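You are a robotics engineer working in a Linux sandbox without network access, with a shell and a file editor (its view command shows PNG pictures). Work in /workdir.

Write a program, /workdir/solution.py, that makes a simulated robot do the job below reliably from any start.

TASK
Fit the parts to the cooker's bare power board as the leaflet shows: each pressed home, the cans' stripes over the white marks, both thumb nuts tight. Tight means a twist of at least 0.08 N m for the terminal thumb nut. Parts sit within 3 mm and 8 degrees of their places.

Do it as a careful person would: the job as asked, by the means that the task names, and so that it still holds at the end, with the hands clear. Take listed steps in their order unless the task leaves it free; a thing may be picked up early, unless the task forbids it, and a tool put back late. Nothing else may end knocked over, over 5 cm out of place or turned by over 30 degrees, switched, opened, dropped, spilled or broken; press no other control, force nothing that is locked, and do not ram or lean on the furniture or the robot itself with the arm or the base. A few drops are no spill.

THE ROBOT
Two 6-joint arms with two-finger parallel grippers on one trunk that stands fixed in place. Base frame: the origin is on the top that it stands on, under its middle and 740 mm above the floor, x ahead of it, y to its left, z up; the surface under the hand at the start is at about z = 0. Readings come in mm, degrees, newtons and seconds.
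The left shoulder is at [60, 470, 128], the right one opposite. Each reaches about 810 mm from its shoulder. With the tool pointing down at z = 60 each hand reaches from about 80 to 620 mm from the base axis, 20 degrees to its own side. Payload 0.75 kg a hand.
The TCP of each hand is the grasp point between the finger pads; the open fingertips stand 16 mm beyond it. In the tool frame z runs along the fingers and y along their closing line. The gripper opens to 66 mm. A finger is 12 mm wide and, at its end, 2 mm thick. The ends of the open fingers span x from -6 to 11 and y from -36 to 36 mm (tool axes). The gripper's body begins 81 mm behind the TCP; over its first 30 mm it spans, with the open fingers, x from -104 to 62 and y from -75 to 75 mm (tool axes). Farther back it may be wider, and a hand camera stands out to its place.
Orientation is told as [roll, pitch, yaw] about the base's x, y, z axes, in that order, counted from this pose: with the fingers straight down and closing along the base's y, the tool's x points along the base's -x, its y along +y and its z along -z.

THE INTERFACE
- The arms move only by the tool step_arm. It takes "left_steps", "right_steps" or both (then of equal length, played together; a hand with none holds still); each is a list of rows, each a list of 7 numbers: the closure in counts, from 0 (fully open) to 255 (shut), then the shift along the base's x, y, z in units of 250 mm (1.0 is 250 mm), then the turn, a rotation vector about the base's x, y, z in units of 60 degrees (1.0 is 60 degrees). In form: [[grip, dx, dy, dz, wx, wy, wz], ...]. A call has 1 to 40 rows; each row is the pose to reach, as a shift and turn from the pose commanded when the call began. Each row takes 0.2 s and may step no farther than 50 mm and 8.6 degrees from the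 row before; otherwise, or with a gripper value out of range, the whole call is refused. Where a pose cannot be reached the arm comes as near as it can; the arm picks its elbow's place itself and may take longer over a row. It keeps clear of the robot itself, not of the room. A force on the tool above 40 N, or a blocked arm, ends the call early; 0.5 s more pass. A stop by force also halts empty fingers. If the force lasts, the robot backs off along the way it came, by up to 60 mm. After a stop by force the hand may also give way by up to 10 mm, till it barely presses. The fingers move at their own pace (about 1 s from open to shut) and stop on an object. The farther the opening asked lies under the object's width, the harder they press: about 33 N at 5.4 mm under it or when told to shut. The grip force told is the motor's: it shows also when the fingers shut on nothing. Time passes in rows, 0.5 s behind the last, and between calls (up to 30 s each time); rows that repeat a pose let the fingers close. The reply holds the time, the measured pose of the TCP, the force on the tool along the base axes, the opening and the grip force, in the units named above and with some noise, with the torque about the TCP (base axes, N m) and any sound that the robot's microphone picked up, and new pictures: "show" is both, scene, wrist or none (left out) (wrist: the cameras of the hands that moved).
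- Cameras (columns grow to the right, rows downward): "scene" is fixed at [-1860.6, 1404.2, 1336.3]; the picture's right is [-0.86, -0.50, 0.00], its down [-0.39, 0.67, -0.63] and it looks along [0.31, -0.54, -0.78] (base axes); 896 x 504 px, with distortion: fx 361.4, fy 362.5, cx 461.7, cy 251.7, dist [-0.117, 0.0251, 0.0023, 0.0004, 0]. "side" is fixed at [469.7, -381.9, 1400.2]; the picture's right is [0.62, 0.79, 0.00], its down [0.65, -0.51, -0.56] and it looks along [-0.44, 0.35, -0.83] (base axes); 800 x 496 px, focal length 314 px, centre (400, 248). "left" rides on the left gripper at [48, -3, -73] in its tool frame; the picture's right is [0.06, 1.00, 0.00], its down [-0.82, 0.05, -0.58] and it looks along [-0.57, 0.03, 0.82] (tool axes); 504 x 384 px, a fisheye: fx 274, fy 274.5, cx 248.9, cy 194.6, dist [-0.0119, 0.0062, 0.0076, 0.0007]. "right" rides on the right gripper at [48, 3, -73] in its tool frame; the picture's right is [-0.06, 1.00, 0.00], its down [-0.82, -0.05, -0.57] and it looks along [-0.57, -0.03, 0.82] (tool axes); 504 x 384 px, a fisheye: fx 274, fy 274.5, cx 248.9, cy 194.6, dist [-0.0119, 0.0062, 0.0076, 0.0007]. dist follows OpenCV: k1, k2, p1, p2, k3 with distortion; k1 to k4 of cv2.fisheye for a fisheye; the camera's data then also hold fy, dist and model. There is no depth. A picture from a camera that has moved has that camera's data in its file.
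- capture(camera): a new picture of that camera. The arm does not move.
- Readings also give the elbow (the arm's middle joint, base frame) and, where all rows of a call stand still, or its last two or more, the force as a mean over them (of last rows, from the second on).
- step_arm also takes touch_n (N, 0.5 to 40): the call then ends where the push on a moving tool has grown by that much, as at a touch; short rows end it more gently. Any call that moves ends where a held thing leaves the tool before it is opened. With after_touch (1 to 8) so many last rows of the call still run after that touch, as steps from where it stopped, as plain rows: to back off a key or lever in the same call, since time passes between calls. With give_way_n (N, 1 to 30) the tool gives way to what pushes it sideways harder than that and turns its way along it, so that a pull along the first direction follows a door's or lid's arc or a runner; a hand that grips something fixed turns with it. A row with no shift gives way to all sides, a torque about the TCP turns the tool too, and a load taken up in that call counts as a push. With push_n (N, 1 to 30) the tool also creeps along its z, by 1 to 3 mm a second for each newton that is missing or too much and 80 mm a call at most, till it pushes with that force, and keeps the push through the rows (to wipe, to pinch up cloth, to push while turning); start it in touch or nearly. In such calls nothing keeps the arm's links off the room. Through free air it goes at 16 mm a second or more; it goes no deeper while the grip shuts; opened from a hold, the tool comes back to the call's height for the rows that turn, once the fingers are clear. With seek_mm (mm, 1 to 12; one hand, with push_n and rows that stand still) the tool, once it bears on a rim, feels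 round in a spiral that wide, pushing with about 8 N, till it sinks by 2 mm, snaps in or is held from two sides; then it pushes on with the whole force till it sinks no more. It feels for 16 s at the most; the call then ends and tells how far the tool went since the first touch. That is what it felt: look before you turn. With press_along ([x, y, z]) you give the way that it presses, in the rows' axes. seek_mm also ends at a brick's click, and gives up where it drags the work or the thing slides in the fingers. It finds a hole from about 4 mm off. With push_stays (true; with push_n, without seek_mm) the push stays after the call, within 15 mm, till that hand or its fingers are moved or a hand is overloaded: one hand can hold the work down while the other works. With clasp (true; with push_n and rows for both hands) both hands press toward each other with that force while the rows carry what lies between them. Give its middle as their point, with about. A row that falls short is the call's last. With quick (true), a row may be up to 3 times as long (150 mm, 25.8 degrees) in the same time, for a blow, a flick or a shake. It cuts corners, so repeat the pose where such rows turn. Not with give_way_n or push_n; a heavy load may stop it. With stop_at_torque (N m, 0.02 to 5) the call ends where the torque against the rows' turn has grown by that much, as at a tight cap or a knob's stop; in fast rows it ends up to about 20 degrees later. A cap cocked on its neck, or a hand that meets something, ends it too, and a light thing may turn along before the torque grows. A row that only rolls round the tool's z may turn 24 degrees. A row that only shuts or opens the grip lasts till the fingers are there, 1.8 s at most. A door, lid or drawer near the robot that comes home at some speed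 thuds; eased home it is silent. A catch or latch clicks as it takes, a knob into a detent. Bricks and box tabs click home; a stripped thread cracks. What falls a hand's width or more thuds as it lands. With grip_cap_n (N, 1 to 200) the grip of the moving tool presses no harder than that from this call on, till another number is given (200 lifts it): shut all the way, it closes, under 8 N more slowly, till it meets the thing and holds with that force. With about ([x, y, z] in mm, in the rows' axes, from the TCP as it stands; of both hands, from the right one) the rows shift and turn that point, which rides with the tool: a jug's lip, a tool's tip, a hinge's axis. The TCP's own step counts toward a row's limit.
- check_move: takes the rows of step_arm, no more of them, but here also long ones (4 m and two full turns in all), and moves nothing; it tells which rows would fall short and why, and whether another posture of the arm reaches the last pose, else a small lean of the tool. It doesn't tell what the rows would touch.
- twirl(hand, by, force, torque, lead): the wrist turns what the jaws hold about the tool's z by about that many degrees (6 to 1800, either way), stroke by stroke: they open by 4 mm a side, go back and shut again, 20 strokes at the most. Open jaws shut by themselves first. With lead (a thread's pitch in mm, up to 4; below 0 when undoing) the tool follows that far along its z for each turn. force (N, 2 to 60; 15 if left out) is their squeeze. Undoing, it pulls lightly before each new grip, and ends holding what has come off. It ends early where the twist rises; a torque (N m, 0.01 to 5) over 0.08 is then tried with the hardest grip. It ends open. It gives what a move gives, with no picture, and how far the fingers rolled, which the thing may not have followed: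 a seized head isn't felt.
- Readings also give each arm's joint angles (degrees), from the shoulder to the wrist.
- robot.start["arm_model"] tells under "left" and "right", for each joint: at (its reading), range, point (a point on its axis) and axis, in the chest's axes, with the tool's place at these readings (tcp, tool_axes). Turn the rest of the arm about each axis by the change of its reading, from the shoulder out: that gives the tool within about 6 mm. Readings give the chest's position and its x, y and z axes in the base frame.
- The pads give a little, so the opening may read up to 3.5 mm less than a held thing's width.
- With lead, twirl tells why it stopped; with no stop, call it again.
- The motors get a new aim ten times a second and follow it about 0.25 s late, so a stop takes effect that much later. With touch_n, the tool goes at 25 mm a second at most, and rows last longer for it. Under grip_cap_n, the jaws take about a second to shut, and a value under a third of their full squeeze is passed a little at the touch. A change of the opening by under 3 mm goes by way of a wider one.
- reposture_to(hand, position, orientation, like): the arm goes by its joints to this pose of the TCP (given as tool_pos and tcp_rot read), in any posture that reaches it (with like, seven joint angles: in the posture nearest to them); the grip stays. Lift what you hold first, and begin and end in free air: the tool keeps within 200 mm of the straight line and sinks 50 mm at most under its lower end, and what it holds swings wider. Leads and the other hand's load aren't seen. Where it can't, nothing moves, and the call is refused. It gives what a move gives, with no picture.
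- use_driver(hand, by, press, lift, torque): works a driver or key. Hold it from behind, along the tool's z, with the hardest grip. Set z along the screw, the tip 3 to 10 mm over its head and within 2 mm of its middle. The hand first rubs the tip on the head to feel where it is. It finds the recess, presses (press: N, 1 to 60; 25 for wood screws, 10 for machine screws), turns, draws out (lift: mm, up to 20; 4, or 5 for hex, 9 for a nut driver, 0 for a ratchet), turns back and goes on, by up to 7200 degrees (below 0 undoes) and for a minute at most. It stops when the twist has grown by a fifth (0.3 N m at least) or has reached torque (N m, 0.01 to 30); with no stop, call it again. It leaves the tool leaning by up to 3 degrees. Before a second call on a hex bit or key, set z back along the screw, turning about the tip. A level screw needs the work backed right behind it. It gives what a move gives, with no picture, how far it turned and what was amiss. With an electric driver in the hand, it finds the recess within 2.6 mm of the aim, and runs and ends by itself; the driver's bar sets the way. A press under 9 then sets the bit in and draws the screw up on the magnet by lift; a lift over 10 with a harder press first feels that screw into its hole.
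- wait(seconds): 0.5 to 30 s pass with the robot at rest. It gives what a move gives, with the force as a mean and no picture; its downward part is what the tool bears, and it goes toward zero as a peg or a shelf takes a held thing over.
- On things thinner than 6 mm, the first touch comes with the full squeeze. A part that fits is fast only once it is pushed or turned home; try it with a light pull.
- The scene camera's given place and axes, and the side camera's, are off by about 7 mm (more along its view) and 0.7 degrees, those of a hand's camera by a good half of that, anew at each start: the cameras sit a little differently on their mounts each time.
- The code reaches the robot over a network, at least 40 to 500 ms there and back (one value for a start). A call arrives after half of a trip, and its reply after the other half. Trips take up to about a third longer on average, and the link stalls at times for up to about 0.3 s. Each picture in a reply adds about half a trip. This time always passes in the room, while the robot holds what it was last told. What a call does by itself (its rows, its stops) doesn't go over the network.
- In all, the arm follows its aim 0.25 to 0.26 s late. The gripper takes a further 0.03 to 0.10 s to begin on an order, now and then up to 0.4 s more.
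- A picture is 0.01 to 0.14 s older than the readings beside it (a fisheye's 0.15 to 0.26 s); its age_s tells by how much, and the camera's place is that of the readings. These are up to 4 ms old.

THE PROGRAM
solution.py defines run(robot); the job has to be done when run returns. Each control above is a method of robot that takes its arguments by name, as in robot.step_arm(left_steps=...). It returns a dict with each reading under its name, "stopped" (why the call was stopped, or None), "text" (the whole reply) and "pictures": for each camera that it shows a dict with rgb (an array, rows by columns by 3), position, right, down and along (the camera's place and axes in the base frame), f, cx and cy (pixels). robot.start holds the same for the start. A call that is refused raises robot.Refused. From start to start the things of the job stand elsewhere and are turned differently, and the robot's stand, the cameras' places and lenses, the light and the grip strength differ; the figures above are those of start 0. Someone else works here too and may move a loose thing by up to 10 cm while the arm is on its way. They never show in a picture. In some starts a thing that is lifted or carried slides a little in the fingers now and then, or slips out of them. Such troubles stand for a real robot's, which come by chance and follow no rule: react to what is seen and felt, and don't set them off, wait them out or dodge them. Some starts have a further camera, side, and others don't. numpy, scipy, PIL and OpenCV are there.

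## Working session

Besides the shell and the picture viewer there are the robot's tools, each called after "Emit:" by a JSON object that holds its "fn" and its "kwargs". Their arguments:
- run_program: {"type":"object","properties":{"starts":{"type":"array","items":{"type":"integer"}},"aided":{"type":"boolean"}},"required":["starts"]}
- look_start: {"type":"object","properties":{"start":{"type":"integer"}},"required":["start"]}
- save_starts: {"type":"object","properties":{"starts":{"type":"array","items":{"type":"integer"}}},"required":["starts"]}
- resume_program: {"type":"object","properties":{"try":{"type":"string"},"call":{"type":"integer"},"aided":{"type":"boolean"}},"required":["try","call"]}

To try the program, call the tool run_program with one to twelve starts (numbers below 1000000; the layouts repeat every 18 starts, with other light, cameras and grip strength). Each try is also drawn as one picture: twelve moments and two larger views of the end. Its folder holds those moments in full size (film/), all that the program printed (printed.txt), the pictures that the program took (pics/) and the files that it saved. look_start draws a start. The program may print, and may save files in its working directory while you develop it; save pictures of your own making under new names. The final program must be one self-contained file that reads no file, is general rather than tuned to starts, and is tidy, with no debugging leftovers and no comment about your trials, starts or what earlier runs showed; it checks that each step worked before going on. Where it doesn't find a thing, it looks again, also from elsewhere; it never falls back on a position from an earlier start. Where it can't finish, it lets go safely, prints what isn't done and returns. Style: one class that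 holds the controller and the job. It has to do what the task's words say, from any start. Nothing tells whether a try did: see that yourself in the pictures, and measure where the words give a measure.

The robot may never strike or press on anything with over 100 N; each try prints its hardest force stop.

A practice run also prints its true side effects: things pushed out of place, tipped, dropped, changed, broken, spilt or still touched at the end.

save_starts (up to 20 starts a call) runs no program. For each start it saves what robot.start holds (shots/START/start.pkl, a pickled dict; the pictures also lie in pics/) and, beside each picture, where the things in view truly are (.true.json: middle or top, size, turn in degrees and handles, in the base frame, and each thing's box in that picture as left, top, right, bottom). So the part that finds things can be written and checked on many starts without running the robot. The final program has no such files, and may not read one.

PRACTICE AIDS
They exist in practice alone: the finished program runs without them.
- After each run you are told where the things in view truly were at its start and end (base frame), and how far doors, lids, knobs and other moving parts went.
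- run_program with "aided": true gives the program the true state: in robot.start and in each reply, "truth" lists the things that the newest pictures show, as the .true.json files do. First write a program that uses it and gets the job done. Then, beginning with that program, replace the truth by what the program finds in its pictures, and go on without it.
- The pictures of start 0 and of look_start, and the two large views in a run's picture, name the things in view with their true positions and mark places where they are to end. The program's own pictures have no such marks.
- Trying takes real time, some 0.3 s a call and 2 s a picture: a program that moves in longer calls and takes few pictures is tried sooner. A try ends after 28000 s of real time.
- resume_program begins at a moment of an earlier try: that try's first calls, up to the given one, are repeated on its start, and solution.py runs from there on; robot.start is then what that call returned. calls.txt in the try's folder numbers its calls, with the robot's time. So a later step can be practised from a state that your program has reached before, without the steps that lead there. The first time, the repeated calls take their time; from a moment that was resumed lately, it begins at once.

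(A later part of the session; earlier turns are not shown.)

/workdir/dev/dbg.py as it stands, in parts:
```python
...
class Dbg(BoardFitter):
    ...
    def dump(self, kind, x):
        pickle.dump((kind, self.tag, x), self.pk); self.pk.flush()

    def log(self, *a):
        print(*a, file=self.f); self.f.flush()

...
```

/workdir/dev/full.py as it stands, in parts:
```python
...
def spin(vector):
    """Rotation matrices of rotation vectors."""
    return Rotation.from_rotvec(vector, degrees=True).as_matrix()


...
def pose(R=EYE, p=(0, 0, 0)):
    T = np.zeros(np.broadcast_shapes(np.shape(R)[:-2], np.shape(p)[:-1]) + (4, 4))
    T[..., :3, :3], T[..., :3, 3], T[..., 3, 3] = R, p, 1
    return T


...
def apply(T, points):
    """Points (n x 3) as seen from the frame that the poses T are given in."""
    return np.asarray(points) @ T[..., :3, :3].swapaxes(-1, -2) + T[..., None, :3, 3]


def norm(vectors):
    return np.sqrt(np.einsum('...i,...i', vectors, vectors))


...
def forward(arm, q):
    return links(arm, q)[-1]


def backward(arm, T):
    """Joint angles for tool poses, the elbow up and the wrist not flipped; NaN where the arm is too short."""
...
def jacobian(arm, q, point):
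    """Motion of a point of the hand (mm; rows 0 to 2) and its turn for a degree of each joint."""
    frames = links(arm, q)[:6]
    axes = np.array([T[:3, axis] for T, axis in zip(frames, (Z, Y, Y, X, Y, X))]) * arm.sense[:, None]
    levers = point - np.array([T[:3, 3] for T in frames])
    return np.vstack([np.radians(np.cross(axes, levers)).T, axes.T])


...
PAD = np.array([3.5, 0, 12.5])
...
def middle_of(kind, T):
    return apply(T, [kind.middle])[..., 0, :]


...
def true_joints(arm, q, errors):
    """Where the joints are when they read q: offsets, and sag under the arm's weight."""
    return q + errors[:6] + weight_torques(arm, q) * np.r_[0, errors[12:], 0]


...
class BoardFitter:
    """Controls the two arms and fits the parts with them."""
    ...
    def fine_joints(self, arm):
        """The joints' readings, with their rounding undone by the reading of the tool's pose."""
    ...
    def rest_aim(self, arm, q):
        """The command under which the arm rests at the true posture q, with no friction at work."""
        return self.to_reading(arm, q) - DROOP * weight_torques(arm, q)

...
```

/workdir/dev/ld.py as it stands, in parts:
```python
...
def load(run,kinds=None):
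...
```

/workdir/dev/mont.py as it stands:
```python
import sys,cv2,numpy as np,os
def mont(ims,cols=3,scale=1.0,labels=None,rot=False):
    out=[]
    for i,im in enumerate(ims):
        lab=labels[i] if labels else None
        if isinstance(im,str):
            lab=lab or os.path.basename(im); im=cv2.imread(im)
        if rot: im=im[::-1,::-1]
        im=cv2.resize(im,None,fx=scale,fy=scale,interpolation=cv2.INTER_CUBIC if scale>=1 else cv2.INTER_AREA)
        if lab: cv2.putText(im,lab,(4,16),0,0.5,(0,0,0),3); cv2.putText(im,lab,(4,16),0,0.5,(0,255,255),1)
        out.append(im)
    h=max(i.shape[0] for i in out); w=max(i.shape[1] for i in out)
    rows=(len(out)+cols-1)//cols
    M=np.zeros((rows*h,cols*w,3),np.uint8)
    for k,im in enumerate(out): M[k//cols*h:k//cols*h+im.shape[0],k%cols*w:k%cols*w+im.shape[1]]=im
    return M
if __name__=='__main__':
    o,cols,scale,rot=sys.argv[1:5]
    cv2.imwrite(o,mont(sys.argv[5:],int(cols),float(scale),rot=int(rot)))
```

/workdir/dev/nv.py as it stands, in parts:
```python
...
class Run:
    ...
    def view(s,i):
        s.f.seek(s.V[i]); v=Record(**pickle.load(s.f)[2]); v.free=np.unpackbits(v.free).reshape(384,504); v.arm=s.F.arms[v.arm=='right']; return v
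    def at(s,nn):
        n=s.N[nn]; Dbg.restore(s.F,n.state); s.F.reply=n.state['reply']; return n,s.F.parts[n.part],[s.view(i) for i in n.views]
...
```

View /tmp/o.png

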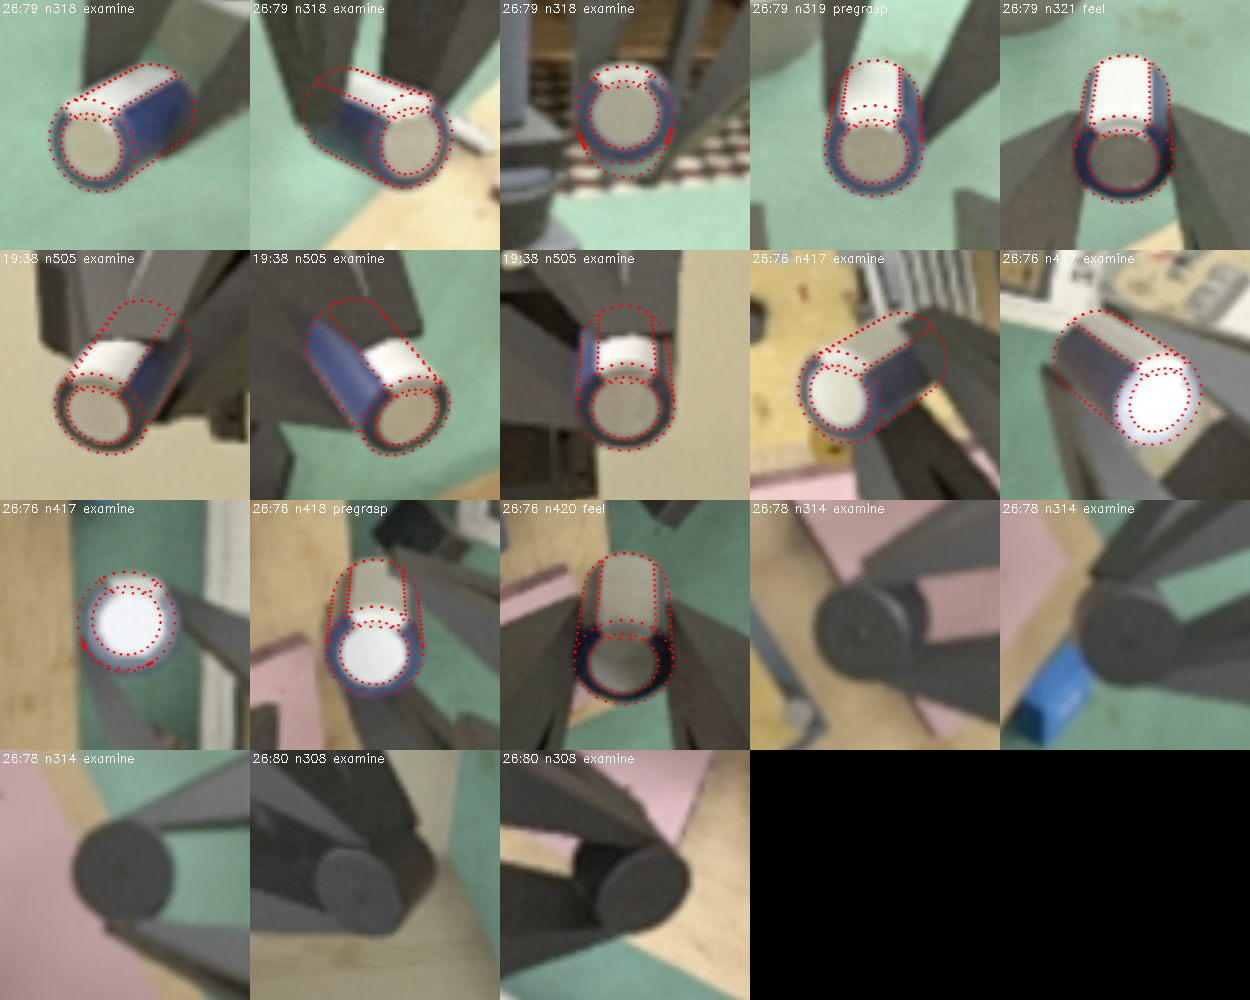

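```bash
cd /workdir/runs; for a in "026_start79 320 324" "019_start38 507 510" "026_start76 419 423" "019_start47 433 436"; do set -- $a; echo; sed -n "/^n$2 /,/^n$3 /p" $1/log.txt | grep "^  #" | sed -E 's/advance\///; s/insert\///' | cut -c1-140; done; cd ../dev; python3 - <<'E'
import re,glob
for f in sorted(glob.glob('/workdir/runs/026_*/log.txt')+glob.glob('/workdir/runs/020_*/log.txt')):
    out=[]; name=''
    for l in open(f):
        if '====' in l: name=l.split('==== ')[1].split('  ')[0]
        m=re.match(r'n(\d+) #\d+ feel d\[(.*?)\] r\[(.*?)\]',l)
        if m:
            d=[float(x) for x in m[2].split()]; r=[float(x) for x in m[3].split()]
            if sum(x*x for x in d)>5 or sum(x*x for x in r)>36: out.append(name[:6]+m[1])
    print(f[14:25],out)
E
```

```text
  #802 1935s l hand_over/withdraw/set_opening [192.8, -95.3, 214.4] [11.3, 44.6, 139.2] F [0.9, -7.0, 1.1] op 18.4 0.1  
  #803 1938s l hand_over/withdraw/slide [177.8, -74.0, 242.6] [11.4, 44.7, 139.5] F [1.1, -4.0, -0.1] op 18.4 0.0  
  #804 1938s r hand_over/view/view [223.8, -118.4, 208.0] [24.6, 55.9, -10.4] F [4.2, 3.3, -0.2] op 11.2 23.9  
  #805 1943s l park/park/travel [341.0, 415.8, 207.6] [1.8, -1.4, -76.3] F [0.5, -2.1, -1.2] op 18.4 0.0 quick=True 
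  #806 1946s r go/travel [266.3, 20.2, 112.7] [1.7, -2.1, -90.4] F [-3.6, -10.3, -0.2] op 11.2 24.0 quick=True 

  #1136 2847s r park/travel [340.4, -418.1, 209.1] [-1.6, -1.1, 49.9] F [1.3, 1.2, 0.7] op 18.1 0.0  
  #1137 2852s l go/travel [213.2, -6.1, 113.9] [1.8, -16.1, -93.7] F [-1.4, 1.2, -0.2] op 11.1 24.0  

  #1075 2382s r hand_over/withdraw/set_opening [271.4, 89.6, 220.0] [14.4, 55.0, -41.6] F [7.3, 9.6, 2.2] op 18.0 0.1  
  #1076 2385s r hand_over/withdraw/slide [286.9, 63.2, 241.8] [14.8, 55.0, -41.2] F [4.0, 4.6, -0.8] op 18.0 0.1  
  #1077 2386s l hand_over/view/view [255.3, 112.6, 229.6] [31.7, -18.5, -107.2] F [1.6, -1.9, -0.1] op 11.2 27.1  
  #1078 2390s r park/park/travel [334.1, -415.4, 210.9] [1.7, 0.5, -34.3] F [1.5, 1.3, 0.0] op 18.0 0.0 quick=True 
  #1079 2392s l go/travel [168.1, -4.0, 109.0] [0.5, -1.4, -89.5] F [-1.6, 9.2, 0.4] op 11.0 27.1 quick=True 

  #1022 2618s l park/travel [331.6, 423.8, 208.5] [0.9, 0.3, 26.8] F [-0.8, -0.1, -0.2] op 18.2 0.1  
  #1023 2621s r go/travel [206.2, -12.9, 112.4] [1.1, 0.4, 84.5] F [0.8, 0.3, -0.4] op 11.2 22.5  
020_start46 []
020_start48 ['blue c186']
020_start49 []
020_start50 ['blue c208']
020_start51 []
020_start52 ['blue c210']
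020_start53 []
020_start54 []
020_start62 ['clip124']
020_start65 ['blue c175', 'blue c223']
026_start72 ['fuse302', 'brown 430']
026_start73 ['heat s82']
026_start74 ['buzzer681']
026_start75 []
026_start76 []
026_start77 []
026_start78 []
026_start79 ['blue b421']
026_start80 []
```

```bash
cd /workdir/dev; python3 - <<'E'
import re,glob,collections
D=collections.defaultdict(list)
for f in sorted(glob.glob('/workdir/runs/026_*/log.txt')+glob.glob('/workdir/runs/020_*/log.txt')):
    name=''; g=[]
    for l in open(f):
        if '====' in l: name=l.split('==== ')[1].split('  ')[0]
        m=re.match(r'n(\d+) #\d+ sits d\[(.*?)\] r\[(.*?)\]',l)
        if m: D[name].append('%s/%s'%tuple(m[2].split()[:2]))
        if 'take/set_op' in l: g.append(l.split(' op ')[1].split()[1])
    print(f[23:25],g[0],g[-1],end=' | ')
print()
for k,v in D.items(): print(k,' '.join(v))
E
python3 nv.py raw s200 r16 26:72 362 26:73 640 26:74 689 26:75 294 26:76 374 26:77 299 26:78 323 26:79 298 26:80 317 339 19:42 369 19:43 434 19:44 577 19:45 503 19:47 410
```

```text
46 23.4 23.3 | 48 23.0 23.2 | 49 33.4 32.8 | 50 33.2 32.5 | 51 33.6 32.8 | 52 28.3 27.7 | 53 22.6 22.8 | 54 28.2 27.9 | 62 32.7 33.4 | 65 33.7 33.4 | 72 32.7 33.0 | 73 33.2 33.3 | 74 32.8 32.6 | 75 33.0 33.0 | 76 26.8 26.8 | 77 32.8 33.1 | 78 33.5 32.8 | 79 23.7 23.7 | 80 32.3 31.9 | 
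rectifier 0.2/0.5 -0.3/-0.3 -0.4/0.5 0.0/0.4 -0.4/-0.6 0.4/0.3 -0.1/-0.4 0.3/0.3 -0.6/-0.4 0.3/-0.4 0.3/0.4 -0.3/-0.1 -0.4/-0.6 0.2/0.4 -0.1/-0.3 -0.2/-0.3 0.1/0.5 -0.5/-0.3 -0.2/0.6
transistor 0.2/0.7 -0.1/-0.4 0.3/-0.1 -0.1/-0.8 0.2/0.2 0.0/0.1 0.0/-0.0 0.2/0.1 0.0/-0.3 0.4/-0.1 0.3/-0.1 -0.4/0.4 -0.5/-0.4 -0.3/0.3 -0.9/0.3 0.4/0.1 0.1/0.4 0.1/-0.1 -0.1/0.3
fuse -0.6/-0.1 0.3/-0.1 -1.1/-0.0 0.2/-0.1 -0.4/-0.1 0.0/0.1 0.3/0.1 -0.2/-0.0 -0.5/0.0 -0.3/0.0 -0.9/-0.0 -0.2/-0.1 -0.4/0.0 0.0/0.0 -0.5/-0.1 -0.2/0.0 -0.1/-0.0 -0.4/0.1 -0.4/0.0
blue can -0.1/-0.1 0.9/-0.1 -0.6/0.0 0.3/-0.1 0.1/-0.0 -0.2/-0.1 0.4/-0.0 -0.1/0.0 0.9/-0.1 -0.3/0.0 0.3/0.2 -0.9/-0.1 0.1/-0.1 -0.0/-0.0 0.3/0.0 -0.5/-0.2 -0.2/-0.1 -1.0/-0.3 -0.2/-0.1 -1.0/-0.2 -0.5/0.0 0.0/-0.1 0.4/0.0 0.3/-0.1 0.6/-0.1 -0.6/-0.0 1.3/0.0 -0.3/-0.0 0.0/0.1 0.1/0.2 -0.6/-0.1 -0.1/0.1 0.4/1.1 0.4/-0.2 -0.2/0.2 0.1/0.1
heat sink -0.5/0.4 -0.1/0.2 -0.4/0.4 -0.2/0.0 0.6/-0.0 0.1/-0.1 -0.3/0.4 0.1/-0.1 -0.2/-0.1 -0.4/0.4 0.3/-0.4 0.1/-0.7 0.2/0.0 -0.3/-0.1 0.3/-0.0 0.2/-0.3
clip 0.1/-0.2 -0.2/0.0 -0.0/-0.2 -0.0/0.3 0.2/-0.1 -0.3/0.1 -0.3/-0.5 0.0/0.3 -0.4/-0.3 -0.1/0.0 -0.0/-0.6 0.0/0.3 -0.3/0.0 0.2/0.1 0.3/0.5 0.2/-0.2 0.0/-0.3 0.4/-0.0 -0.0/-0.0 0.1/0.1 0.1/0.4 0.0/-0.2 0.0/-0.1 -0.1/-0.2 -0.2/-0.4 0.1/-0.0 -0.0/-0.1 0.2/0.3 0.2/-0.4 -0.1/-0.1 0.8/-1.5 -0.1/-0.2
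nut -0.0/-0.3 0.2/-0.1 -0.2/0.2 0.1/-0.1 -0.1/-0.2 -0.0/0.3 0.3/-0.3 0.0/0.3 0.0/-0.4 -0.0/0.2 0.1/0.5 0.1/0.4 -0.2/-0.3 0.1/-0.2 0.3/0.2 0.1/-0.1 -0.4/0.4 -0.2/-0.1
varistor 0.3/-0.1 -0.4/-0.2 0.1/0.1 0.3/0.1 -0.7/-0.1 0.6/-0.0 0.3/0.0 0.2/-0.0 -0.1/0.2
transformer 0.2/0.1 0.4/0.0 0.3/0.4 0.4/0.1 0.1/-0.1 -0.4/-0.2 0.0/-0.3 -0.7/-0.2 0.6/0.0
buzzer -1.0/-0.1 0.2/-0.0 1.0/-0.2 0.4/-0.1 1.0/-0.0 -0.6/-1.0 -0.3/-0.1 1.0/0.2 0.6/0.1
brown can -0.6/0.2 -0.0/0.2 -0.0/0.1 0.5/0.3 -0.4/-0.1 0.3/0.3 -0.4/0.1 -0.1/-0.1
yellow box 0.1/0.2 -0.2/0.3 -0.2/0.3 -0.5/0.1 0.1/0.3 -0.4/0.2 0.1/0.3 0.0/0.3
blue box 0.3/-0.3 -0.4/-0.5 -0.4/-0.5 -0.4/-0.1 0.3/-0.3 -0.9/-0.1 -0.1/-0.3
black box 0.8/0.2 1.1/-0.3 0.3/-0.3 0.0/-0.1 -0.3/-0.4 -1.3/0.0 0.8/0.1
choke -1.2/-0.2 -0.1/0.1 -0.1/-0.0 0.1/-0.1 -0.1/-0.1 -0.1/0.8 0.1/0.6
```

View /tmp/o.png

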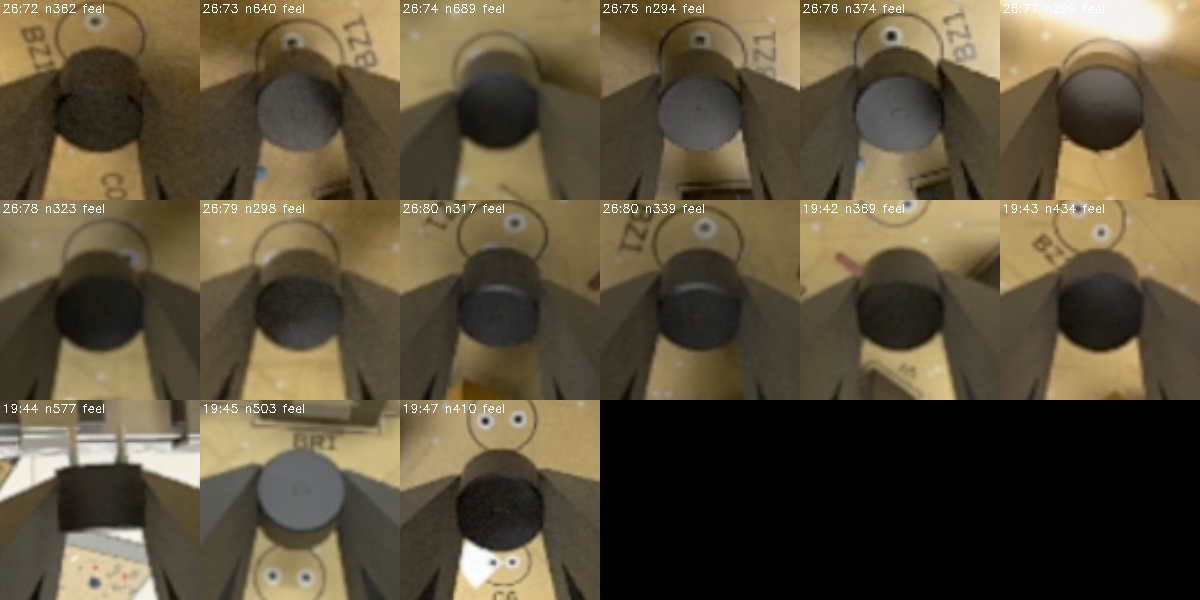

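```bash
cd /workdir/dev; for a in "75 buzzer 1" "80 buzzer 1"; do set -- $a; ./S 26:$1 "$2" $3 "hover|force=1 |examine|anchor" xxx | cut -c1-90 | sed -E 's/^n[0-9]+ //; s/area=[0-9]+ //; s/yaw=.*//; s/match=//; s/push force=1/PUSH/; s/hover miss=//; s/anchor /a/; s/way=//' | tr '\n' ' ' | sed 's/PUSH off=\(\[[^]]*\]\)/PUSH \1\n/g'; echo; done; for a in "76 blue.can 2" "77 blue.can 2" "78 brown 1" "78 yellow 1"; do set -- $a; ./S 26:$1 "$2" $3 "hover|force=1 |examine" xxx | cut -c1-60 | sed -E 's/^n[0-9]+ //; s/push force=1/PUSH/; s/hover miss=//' | tr '\n' ' ' | sed 's/PUSH off=\(\[[^]]*\]\)/PUSH \1\n/g'; echo; done
```

```text
examine d[-0.8 0.4 2.7] r[0 0 0] T[0 5 -2] tilt 35 sure=True slid=False sc=[20.1 62.8 a0.93 [-0.3 0.3 -0.3]  [0.4 0.4 30.3] a0.88 [0 0.5 0.1]  [0 -0.2 0.2] PUSH [0.1 3.1 8.3]
 a0.94 [-0.1 0.5 -0.1]  [0.3 0.4 28.9] a0.89 [-0.1 0.5 0.2]  [0.1 -0.3 -0.7] PUSH [1 3.7 6.8]
 examine d[2.5 -1.5 -1.3] r[0 0 0] T[3 3 1] tilt 55 sure=False slid=False sc=[55.2 66. a0.92 [0 0.5 -0.1]  [0 -1.3 28.2] a0.89 [-0.1 0.4 0.3]  [-0.1 0.5 -0.1] PUSH [0.3 3.4 6.9]
 a0.93 [-0.2 0.4 -0.4]  [0.5 -0.7 28.7] a0.86 [0.1 0.6 0]  [-0.2 -0.1 0.1] PUSH [1.1 1 7.3]
 a0.93 [-0.2 0.1 0.5]  [-1 -1.3 25.7] a0.88 [0 0.7 0.4]  [-0.4 0 0.7] PUSH [0.4 2.5 5.8]
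 a0.93 [-0.4 0.7 -0.2]  a0.92 [-0.3 -0.3 0.3]  
examine d[2.5 1.9 0.2] r[0 0 0] T[0 -4 0] tilt 49 sure=True slid=False sc=[15.2 55.5] a0.94 [-0.6 -0.7 0.5]  [0.8 -1 27.7] a0.91 [-0.3 -0.5 0.5]  [-0.2 0.2 0.9] PUSH [1.9 -5.5 8.2]
 a0.94 [-0.4 -0.6 0.4]  [0.5 -1 27.7] a0.91 [-0.4 -0.7 0.5]  [0.5 -0.3 0.6] PUSH [0.6 -1.3 8.2]
 examine d[-0.8 -0.9 -2.5] r[-14 -3 -165] T[2 -2 0] tilt 77 sure=False slid=False sc=[ a0.93 [-0.4 -0.8 0.7]  [0.8 2.1 30.1] a0.91 [-0.2 -0.6 0.6]  [0.2 -0.4 0.4] PUSH [-0.2 -2 6.7]
 a0.88 [0.1 0.5 0.5]  a0.93 [0.3 -0.5 1.3]  
examine d[1.3 1.8 1.5] r[0 -1 -1] T[-1 2 0] tilt 37 sur [1.8 -0.2 29.1] [0.3 -1.1 0.5] [-0.5 0.1 0.4] PUSH [0.4 -3.2 5.5]
 [0 0 26.7] [-0.4 -1.7 -0.4] [-0.6 -0.8 0.4] [0.2 0.2 0.5] PUSH [1.2 -2.1 5.6]
 examine d[1.6 0 0.7] r[0 1 -1] T[0 1 1] tilt 68 sure=Fa [0.4 1 27.7] [-0.3 -0.3 1.3] PUSH [-0.2 -0.3 5.7]
 
examine d[1 -0.6 2.2] r[-1 -1 1] T[7 -2 -2] tilt 40 sur [3.1 0.6 31.5] [-0.5 0.9 -0.5] [-0.4 0 0.8] PUSH [0.8 -2.8 6.6]
 [0 -0.8 25.9] [-0.1 -0.3 -0.3] PUSH [1 -2 7]
 examine d[1.2 -0.1 -0.4] r[0 0 1] T[5 -2 -1] tilt 68 su [0.8 0.8 29.1] [0 -0.4 0] PUSH [0.1 -1 6.5]
 
examine d[2.2 -0.1 0.2] r[2 0 0] T[4 -1 -2] tilt 48 sur [0 -0.1 29.8] [0.4 -1 0.5] [0.5 0.3 0.2] PUSH [-1 -1.6 5.1]
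 [-0.2 -0.2 27.9] [0.3 0.9 0] [-0.1 -0.1 1.5] PUSH [0.2 -1.9 5.4]
 examine d[1.3 -2.1 -1.6] r[-2 0 5] T[4 0 -1] tilt 63 su [1.2 -0.1 30.7] [0.3 0 0.2] PUSH [0.3 -0.4 6.7]
 [0.1 -0.1 26.9] [0.1 -0.2 0.7] PUSH [1.5 -0.5 7.8]
 [0.2 -0.3 29.9] [0.4 -0.6 0.3] [0.3 -1.3 0.7] [0.3 -0.9 0.5] PUSH [0.8 -1.4 8.4]
 [0 -1.8 28.7] [0.4 -0.3 1] PUSH [0.8 -1 7.5]
 [0 2.7 28.6] [1.1 -1 0.8] [-0.1 0.7 0.5] PUSH [0.4 0 7]
 
examine d[-0.5 -0.1 -0.6] r[-1 0 3] T[3 0 2] tilt 42 su [-0.1 -0.4 29] [-0.6 -0.6 0.3] [0 -0.4 0.5] PUSH [2.4 -2.1 4.2]
 [-0.5 0.1 27.5] [0 -0.1 1.1] PUSH [0.1 -0.1 3.4]
 
```

```bash
cd /workdir/dev; cat > t_desc.py <<'E'
from nv import *
rows=[]
for s in range(72,81):
    R=Run('26:%d'%s); prev=None
    for nn,n in R.N.items():
        if n.what=='feel':
            i=n.n+1
            if i+1<len(R.C):
                c=R.C[i]; side=[k for k in c[1] if 'steps' in k]
                L=[l for l in open(R.dir+'/log.txt') if l.startswith(('  #%d '%i,'n%d '%(nn+2),'n%d '%(nn+1)))] if 60<n.T[2,3]+10<70 else []
                if len(L)==3 and 'press/push' in L[1]:
                    h=side[0][:-6]; _,part,_=R.at(nn); F=R.F; arm=F.arms[h=='right']; q0=F.fine_joints(arm); aim0=arm.aim.copy(); F.reply=c[2]; q1=F.fine_joints(arm)
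                    off=np.array(L[2].split('off=[')[1].split(']')[0].split(),float); miss=np.array(L[0].split('=[')[1].split(']')[0].split(),float)
                    r=np.array(c[1][side[0]][-1]); T=forward(arm,aim0); aim1=backward(arm,pose(spin(r[4:]*60)@T[:3,:3],T[:3,3]+r[1:4]*250))
                    J=jacobian(arm,q0,apply(forward(arm,q0),[PAD])[0])
                    rows.append(Record(s=s,nn=nn,k=part.kind.name,h=h,off=off,miss=miss,q0=q0,dq=q1-q0,e0=aim0-q0,e1=aim1-q0,J=J,rest=F.rest_aim(arm,true_joints(arm,q0,arm.errors))-q0,Fo=np.array(c[2][h+'_wrist_force'])))
pickle.dump([r.__dict__ for r in rows],open('/tmp/desc.pkl','wb'))
np.set_printoptions(precision=2)
for r in sorted(rows,key=lambda r:-norm(r.off[:2]))[:14]+rows[:4]: print(r.s,r.nn,r.k[:5],r.h[0],r.off.round(1),'q',r.q0[:5].round(),'dq',r.dq[:5],'e0',(r.e0-r.rest)[:5],'e1',(r.e1-r.rest)[:5])
print(len(rows),np.percentile([norm(r.off[:2]) for r in rows],[25,50,75,90]))
E
timeout 550 python3 t_desc.py | sed -E 's/ +/ /g; s/\[ /[/g; s/0\././g'
```

```text
80 317 buzze l [1.9 -5.5 8.2] q [68. 23. 88. 1. 49.] dq [-.01 -.16 1.18 -.08 -3.06] e0 [-.03 .14 -.06 .21 .01] e1 [.06 1.24 2.14 -.38 -2.93]
75 304 buzze r [1. 3.7 6.8] q [74. 3. 77. . 73.] dq [-.07 -.07 .49 .25 -1.35] e0 [-.01 -.06 .03 .09 -.08] e1 [-.17 1.41 1.27 .47 -1.51]
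75 316 buzze r [.3 3.4 6.9] q [74. 3. 77. -. 72.] dq [-.1 -.09 .63 .36 -1.24] e0 [-.06 -. .04 .08 .04] e1 [-.22 1.52 1.2 .45 -1.27]
76 429 blue l [.4 -3.2 5.5] q [77. 28. 79. . 72.] dq [-.02 .48 .09 -.04 -.79] e0 [.02 .12 -.13 -.11 .13] e1 [-.07 1.83 .76 -.01 -.92]
73 640 buzze r [.3 3.2 5.6] q [74. 3. 78. -. 72.] dq [-.01 .1 .56 .12 -1.2 ] e0 [-.01 -.03 .01 -.03 .05] e1 [-.09 1.58 1.08 .11 -1.19]
78 517 yello l [2.4 -2.1 4.2] q [71. 18. 97. -12. 6.] dq [.16 .77 .15 -1.01 -.56] e0 [.01 -.05 .15 -.09 -.09] e1 [.48 2.12 .65 -1.24 -.55]
75 294 buzze r [.1 3.1 8.3] q [74. 3. 77. . 73.] dq [.04 .07 .14 .12 -.66] e0 [.02 .04 .05 .01 -.04] e1 [-.1 1.88 .64 .26 -.76]
72 99 heat l [.5 -2.9 7.4] q [6. 37. 63. 9. 68.] dq [-.04 .25 .02 .44 -.63] e0 [.01 .09 -.23 -.07 .2 ] e1 [-.1 1.77 .61 .33 -.64]
72 416 blue l [.3 -2.9 5.5] q [72. 3. 76. 6. 58.] dq [.01 .48 .25 .08 -.8 ] e0 [-.12 .02 .2 .28 -.06] e1 [-.13 1.95 .57 .29 -.44]
77 353 blue l [.8 -2.8 6.6] q [68. 33. 7. 1. 7.] dq [-. .18 .43 .02 -1.08] e0 [. .09 .08 -.02 -.09] e1 [-.04 1.75 .91 -. -1.03]
76 44 recti r [.2 2.7 6.2] q [68. 31. 74. 1. 75.] dq [-.04 .16 .23 .17 -.69] e0 [-.05 -.09 .13 .05 -.12] e1 [-.14 1.73 .68 .18 -.73]
73 550 fuse l [-.1 -2.7 3.8] q [74. 1. 108. . 62.] dq [-.06 1.45 -.07 .3 -.46] e0 [-.03 .11 -.05 .04 -.06] e1 [-.1 2.92 .2 .11 -.3 ]
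80 374 blue l [1.8 -1.9 7.6] q [7. 25. 85. 3. 66.] dq [.02 .42 -.04 -.22 -.18] e0 [.05 .1 .06 .01 -. ] e1 [.16 2.32 .17 -.23 -.09]
77 481 black l [1.3 -2.2 7.7] q [52. 27. 79. 2. 68.] dq [-.05 .2 .02 .25 -.31] e0 [. -.01 -.03 -.04 .07] e1 [-.1 1.95 .46 .26 -.36]
72 43 recti r [.3 .8 4.6] q [6. 25. 85. -1. 7.] dq [.05 .69 -.24 -.06 .4 ] e0 [.01 -.07 .07 .04 .01] e1 [.12 2.33 -.21 -.27 .45]
72 66 trans r [-. .2 5. ] q [62. 3. 76. 1. 71.] dq [.15 .96 -.83 -.33 1.2 ] e0 [.04 .08 -.17 -.08 .29] e1 [.25 2.78 -1.11 -.6 1.45]
72 99 heat l [.5 -2.9 7.4] q [6. 37. 63. 9. 68.] dq [-.04 .25 .02 .44 -.63] e0 [.01 .09 -.23 -.07 .2 ] e1 [-.1 1.77 .61 .33 -.64]
72 112 heat l [-.4 -.9 3.4] q [6. 36. 64. 1. 67.] dq [.19 .82 -.12 -.34 -.01] e0 [.02 .04 .18 . -.18] e1 [.13 2.43 -.45 -.49 .53]
142 [.81 1.2 1.8 2.52]
```

```bash
cd /workdir/dev; ./S 26:73 "heat" 1 | head -24; grep -E "^!" ../runs/026_start73/log.txt | cut -c1-170 | head -4; ./L 26:73 1 30 "brown|candidates heat" | head; ./S 26:73 "brown" 1 | head -8; python3 - <<'E'
from ld import *
st,SC=pickle.load(open('scenes.pkl','rb'))
F=BoardFitter(Record(start=st))
for s in SC:
    if s%18==1: print(s,[(p.kind.name,middle_of(p.kind,T).round().tolist()) for p,T in zip(F.parts,SC[s].poses) if 'can' in p.kind.name or 'trans' in p.kind.name])
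E
```

```text
n72 again d[0.1 0.3 1] r[-4 0 0] T[-4 -1 2] tilt 35 sc=293 sh=0.60
n74 chain LR 16.5 (w30 t180 p[10 0 12]) (w30 t0 p[-6 0 20]) picktilt 28
n75 pregrasp d[-1 0.6 -0.4] r[0 0 0] T[-5 -2 2] tilt 35 sh=0.65 opening=38.00
! l pick/close_on/creep left hand out of reach, approached as far as the arm can: row 5 (row 5: the arm would meet the robot's bod
n76 TROUBLE why=the left hand missed the heat sink
n77 inspect at[54 336 17] up[0 0.6 0.8] T[-5 -1 2] tilt 35 sc=528 sh=0.78 lead=144.98
n79 chain LR 22.4 (w24 t90 p[31 9 12]) (w30 t0 p[-6 0 20]) picktilt 55
n80 pregrasp d[0 0.5 0.3] r[0 0 0] T[-5 -1 2] tilt 35 sh=0.65 opening=38.00
n81 take off=[0.1 0.6 -0.7] opening=23.00
n82 feel d[2.6 -6.5 -0.2] r[0 0 12] T[-2 -4 -8] tilt 55 best=10 sc=4 sh=0.36
n83 chain LR 13.1 (w24 t90 p[31 10 12]) (w30 t0 p[-6 0 20])
! l examine/<genexpr>/travel the held thing left the tool
n84 TROUBLE why=the heat sink left the fingers
n85 inspect at[37 300 -12] up[-1 0.1 -0.2] T[-28 -16 26] tilt 90 sc=1 sh=0.23 lead=0.86
n86 candidates heat sink found=[(0, 30, 287)]
n87 candidates heat sink found=[]
n88 candidates heat sink found=[]
n89 TROUBLE why=the heat sink was not found
n90 candidates heat sink found=[]
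n91 candidates heat sink found=[]
n92 TROUBLE why=the heat sink was not found
n93 candidates heat sink found=[]
n94 candidates heat sink found=[]
n95 TROUBLE why=the heat sink was not found
! #168 l pick/close_on/creep left hand out of reach, approached as far as the arm can: row 5 (row 5: the arm would meet the robot's body; short by 7.0 mm and 0.0 degrees)
! #185 l examine/<genexpr>/travel stopped in row 4 (left hand): the held thing left the tool; the commanded pose is now the measured one
! #1281 r advance/tighten stopped in row 21 (right hand): the torque grew by the amount asked; the commanded pose is now the measured one
! #1288 r advance/tighten stopped in row 12 (right hand): the torque grew by the amount asked; the commanded pose is now the measured one
n4 #46 candidates heat sink found=[(31, 46, 337)]
n5 #46 candidates brown can found=[(67, 40, -248), (1, 358, -264), (3, 356, -265)]
n16 #59 inspect brown can at[42.5 -248.9 7.7] up[-0.7 0.7 0] TRUE[1.5 0.4 0.3] tilt 90 sc=188 sh=0.74 lead=40.85
n712 inspect at[45 -258 -41] up[-0.2 -0.1 1] T[-64 -91 52] tilt 90 sc=-61 sh=0.11 lead=0.41
n713 candidates brown can found=[]
n714 candidates brown can found=[(4, 461, 303)]
n715 inspect at[459 294 8] up[-0.6 -0.8 0.2] sc=22 sh=0.28 lead=4.45
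n716 candidates brown can found=[(1, 467, 298)]
n717 inspect at[466 294 6] up[-0.7 -0.8 0.1] sc=31 sh=0.23 lead=0.58
n718 TROUBLE why=the brown can was not found
n719 candidates brown can found=[(1, 462, 305)]
37 [('transistor', [124.0, -201.0, 31.0]), ('transformer', [22.0, 223.0, 15.0]), ('blue can', [314.0, -260.0, 18.0]), ('blue can', [158.0, 321.0, 18.0]), ('brown can', [41.0, -250.0, 8.0])]
```

```bash
cd /workdir/dev; cat > th.py <<'E'
# history of loose things that moved while not handled
from nv import *
for name in sys.argv[1:]:
    a,b=name.split(':'); f=open(glob.glob(f'/workdir/runs/{int(a):03d}*_start{b}')[0]+'/log.pkl','rb'); last={}; nn=0; clock=0; out=[]
    while 1:
        try: k,tag,x=pickle.load(f)
        except EOFError: break
        if k=='note': nn=x.nn
        if k=='call': clock=x[2]['clock']
        if k=='view':
            for t in x.get('truth') or ():
                n=t['name']; c=np.array(t['centre'])
                if n in last and min(norm(c-p) for p in last[n])>4 and not (tag and tag.split()[-1] in n and tag.split()[0] in n): out.append('%s %s n%d(%s)%.0fs'%(n[:14],c.astype(int),nn,tag,clock))
                if n not in last or min(norm(c-p) for p in last[n])>4: last.setdefault(n,[]).append(c)
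    print(name,' | '.join(o for o in out if 'n0(' not in o)[:900])
E
python3 th.py 26:{72..80}
```

```text
26:72 terminal thumb [ 218 -102   62] n526(black box)2692s | terminal thumb [ 270 -102   62] n542(choke)2737s
26:73 brown can capa [ -19 -348    8] n21()255s | spring clip [ 458 -193    8] n445(nut)2370s | power board le [528  96 133] n445(nut)2372s | terminal thumb [220 -52  62] n599(fuse)3244s | power board le [533  93 133] n736(brown can)4201s
26:74 spring clip [ 391 -334    8] n499(nut)1906s
26:75 
26:76 
26:77 
26:78 
26:79 blue box capac [222 362   7] n203(nut)1546s
26:80 
```

View /workdir/runs/026_start73/film.png

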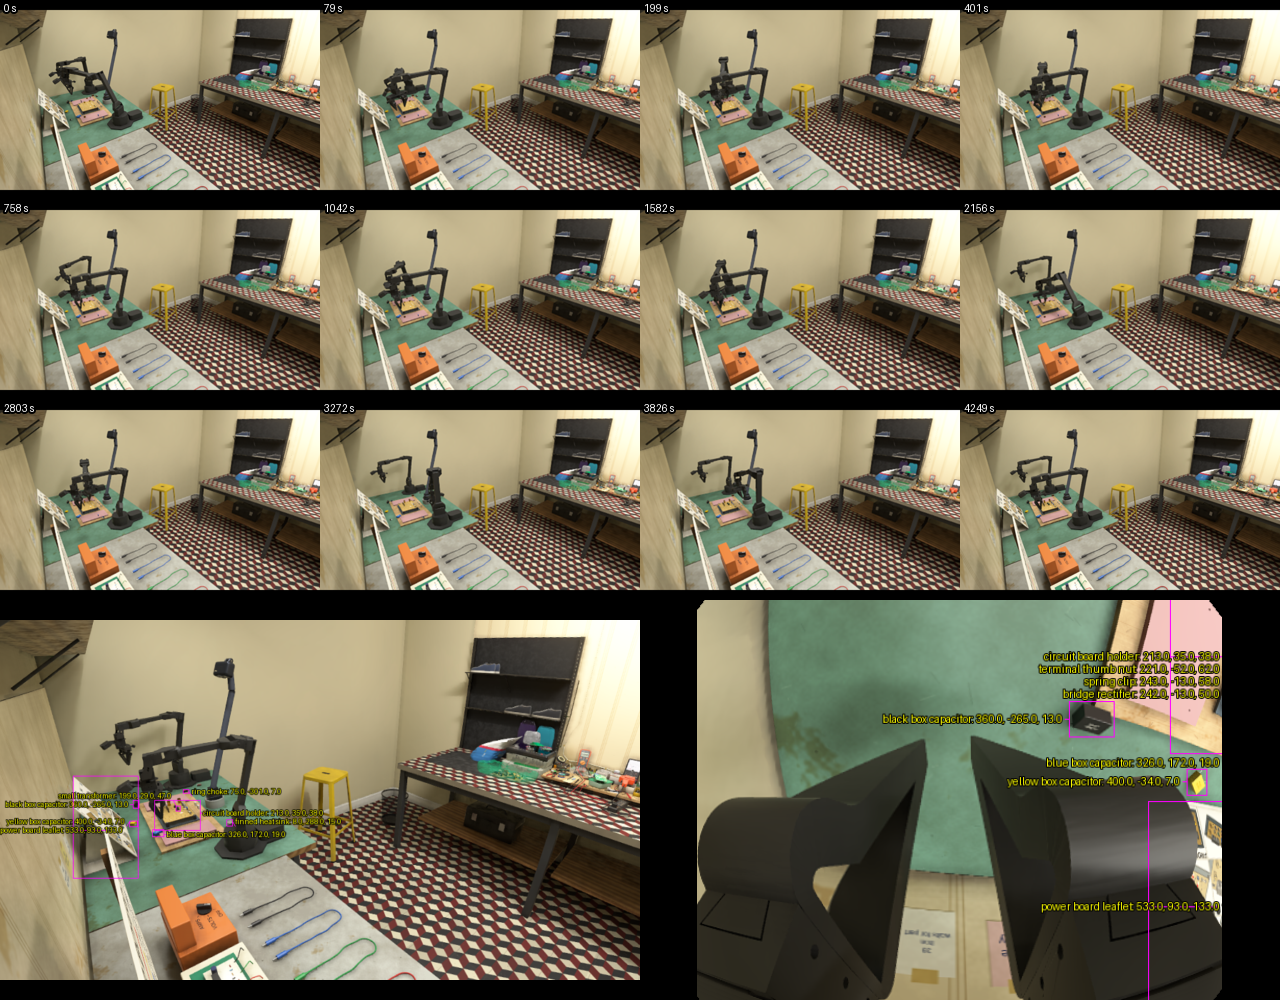

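```bash
cd /workdir/dev; sed -n "/^n15 /,/^n22 /p" ../runs/026_start73/log.txt | grep -vE "^  view|anchor" | sed -E 's/ op .*//; s/[a-z_<>\/]*travel//' | cut -c1-130; python3 - <<'E'
from nv import *
R=Run('26:73')
for i in sorted(R.V):
    if R.N[15].n and 40<i<75:
        v=R.view(i); t=[t['centre'] for t in v.truth or () if 'brown' in t['name']]
        if t: print(i,t,end=' ')
print()
last=None
for i in sorted(R.V):
    v=R.view(i); t=[(t['centre'],t['yaw']) for t in v.truth or () if 'leaflet' in t['name']]
    if t and t!=last: print(prev if last else '',i,t,end=' '); last=t
    if t: prev=i
n,_,_=R.at(72); print('\n',R.F.leaflet)
E
sed -n '/^def back_blocks/,/^def /p' ../src/25_hand.py; sed -n '1,35p' ../src/25_hand.py
```

```text
n15 #56 inspect blue can at[316.0 -260.3 18.9] up[1.0 -0.2 -0.0] TRUE[2.1 2.3 -0.9] tilt 91 score=97.71 share=0.71 lead=4.47
  #57 186s r  [38.4, -176.9, 47.6] [-5.7, -3.0, 156.4] F [0.8, 3.5, 0.0]
  #58 190s r  [5.2, -237.7, 67.9] [23.9, -21.7, 96.0] F [-1.4, -0.7, 1.1]
  #59 193s r  [26.4, -233.5, 34.9] [-23.7, 39.3, 97.0] F [0.4, -1.8, -3.0]
n16 #59 inspect brown can at[42.5 -248.9 7.7] up[-0.7 0.7 -0.0] TRUE[1.5 0.4 0.3] tilt 90 score=188.22 share=0.74 lead=40.85
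  #60 199s r  [186.0, -137.1, 60.7] [-5.5, -3.1, 130.8] F [-1.4, -0.6, -0.8]
  #61 202s r  [136.0, -172.7, 82.5] [23.9, -21.0, 70.0] F [3.8, 3.3, -0.6]
  #62 204s r  [115.6, -128.6, 64.2] [0.3, 23.6, 70.4] F [0.8, 1.5, -0.9]
n17 #62 inspect nut at[162.5 -201.4 26.0] up[0.0 -0.0 1.0] TRUE[1.5 1.4 1.0] tilt 0 score=100.64 share=0.76 lead=49.24
  #63 208s r  [206.6, -164.8, 71.1] [-0.1, 23.4, 77.6] F [2.7, 5.2, -0.6]
  #64 210s r  [125.5, -204.8, 63.4] [0.0, -6.5, 77.4] F [-0.8, 2.3, -0.9]
  #65 213s r  [137.6, -140.1, 66.6] [5.2, -3.3, 17.3] F [-0.3, -6.3, -3.5]
n18 #65 inspect transistor at[126.3 -200.6 31.6] up[0.0 0.0 1.0] TRUE[1.7 0.7 0.9] tilt 0 score=61.02 share=0.72 lead=2.85
  #66 218s r  [307.8, -128.5, 54.8] [0.1, 23.4, 62.9] F [-7.8, -9.5, -2.5]
  #67 221s r  [233.2, -148.3, 72.9] [-0.3, -6.6, 62.8] F [1.7, 2.0, 1.9]
  #68 223s r  [262.0, -83.9, 74.7] [5.4, -3.2, 2.7] F [1.3, 1.4, -1.2]
n19 #68 inspect rectifier at[237.5 -141.4 31.0] up[0.0 0.0 1.0] TRUE[0.4 1.4 1.5] tilt 0 score=93.53 share=0.72 lead=2.63
  #69 229s r  [108.8, 38.2, 89.3] [-5.7, -3.2, 146.9] F [0.4, 4.5, 0.5]
  #70 232s r  [54.7, -29.7, 109.7] [24.2, -21.5, 86.3] F [-0.9, 0.4, -1.3]
  #71 236s r  [95.6, 26.2, 62.4] [5.6, -3.4, 26.7] F [-0.5, -5.7, -1.1]
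n20 #71 inspect clip at[94.6 -35.5 25.0] up[-0.0 -0.0 1.0] TRUE[-0.6 0.5 1.0] tilt 0 score=30.06 share=0.61 lead=inf
  #72 240s r  [462.0, -14.4, 148.1] [-19.0, -10.4, 114.4] F [-11.1, -12.3, -5.6]
  #73 242s r  [380.5, -6.9, 73.0] [24.3, -21.4, 52.1] F [2.5, 2.1, -1.4]
  #74 245s r  [430.0, 3.5, 70.0] [18.8, -11.0, -9.0] F [0.8, -0.4, -0.7]
n21 #74 inspect yellow box at[402.8 -39.2 6.3] up[0.0 -1.0 0.0] TRUE[0.2 3.3 0.7] tilt 90 score=210.81 share=0.83 lead=40.32
  #75 251s r  [339.8, -414.4, 210.5] [0.8, -1.5, -18.4] F [2.8, 1.2, 2.3]
  #76 255s l  [105.9, -37.4, 62.6] [-3.6, -1.9, -25.5] F [-0.5, -2.4, -0.1]
  #77 259s l  [106.9, -1.6, 91.0] [-55.1, -8.3, -34.0] F [0.6, -3.3, -1.9]
  #78 263s l  [118.0, -46.1, 89.1] [3.1, -1.8, -145.6] F [0.1, 9.4, -2.7]
n22 #78 inspect clip at[94.8 15.2 24.9] up[-0.0 0.0 1.0] TRUE[-0.8 -0.2 1.1] tilt 0 score=28.19 share=0.60 lead=inf
41 [[44.0, -245.0, 8.0]] 42 [[44.0, -245.0, 8.0]] 49 [[44.0, -245.0, 8.0]] 50 [[44.0, -245.0, 8.0]] 51 [[44.0, -245.0, 8.0]] 67 [[-19.0, -348.0, 8.0]] 68 [[-19.0, -348.0, 8.0]] 69 [[-19.0, -348.0, 8.0]] 
 27 [([523.0, 91.0, 133.0], -90.0)] 45 46 [([524.0, 90.0, 133.0], -90.0)] 388 447 [([528.0, 96.0, 133.0], -89.0)] 639 640 [([529.0, 97.0, 133.0], -89.0)] 659 660 [([529.0, 96.0, 133.0], -89.0)] 752 753 [([533.0, 93.0, 133.0], -89.0)] 
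 [[ -0.    1.    0.  427.7]
 [ -1.   -0.    0.   86.5]
 [  0.    0.    1.   -0.6]
 [  0.    0.    0.    1. ]]
def back_blocks(plank, leaflet, half_width):
    """The wall behind the bench and the leaflet that leans before it."""
    return [block(plank, (-750, 370, 0), (750, 520, 750)), block(leaflet, (-half_width, 60, 0), (half_width, 195, 60)),
            block(leaflet @ pose(turn(X, 54)), (-half_width, 0, -1), (half_width, 330, 0)),
            block(leaflet @ pose(turn(X, 54)), (-half_width, 60, -80), (half_width, 330, 0))]


def plank_blocks(plank):
# ------------------------------------------------- the hand and its obstacles

# Cross-sections of a finger in the tool's frame: z, x from and to, and y from and to, counted from its pad.
FINGER = np.array([(16, -1.5, 8.5, 0, 1.5), (11, -4, 10, 0, 4), (5, -7, 11.5, 0.5, 7.5), (-2, -10.5, 13, 1, 11),
                   (-10, -14, 16, 2, 15), (-20, -18, 19, 3, 20), (-32, -22, 23, 4, 24), (-45, -27, 30, 5, 26),
                   (-58, -25, 25, 5, 26), (-75, -24, 24, 3, 28)])
PAD = np.array([3.5, 0, 12.5])
# The hand's body as boxes, each from its lowest to its highest corner.
HAND_BODY = [((-38, -75, -115), (35, 75, -78)), ((-104, -28, -160), (-38, 28, -90)),
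             ((32, -18, -100), (62, 18, -66)), ((-35, -35, -230), (35, 35, -115))]
FAR = 30.0


def box_points(low, high, spacing):
    """Points all over the surface of a box."""
    axes = [np.linspace(a, b, int(np.ceil((b - a) / spacing)) + 1) for a, b in zip(low, high)]
    points = np.stack(np.meshgrid(*axes), -1).reshape(-1, 3)
    return points[((points == low) | (points == high)).any(1)]


BODY_POINTS = np.vstack([box_points(low, high, 26) for low, high in HAND_BODY])


def finger_points(opening):
    """Points on the fingers, by finger and cross-section."""
    return np.array([[[(x, side * (opening / 2 + y), z) for x in np.linspace(x0, x1, 4) for y in ys]
                      for z, x0, x1, *ys in FINGER] for side in (-1, 1)])


def hand_shape(opening, load=()):
    """Points on the hand and on what it holds, with the room that each point needs."""
    points = np.vstack([BODY_POINTS, finger_points(opening).reshape(-1, 3), np.reshape(load, (-1, 3))])
    return Record(points=points, room=np.clip(-points[:, Z] / 20, 0, 4))
```

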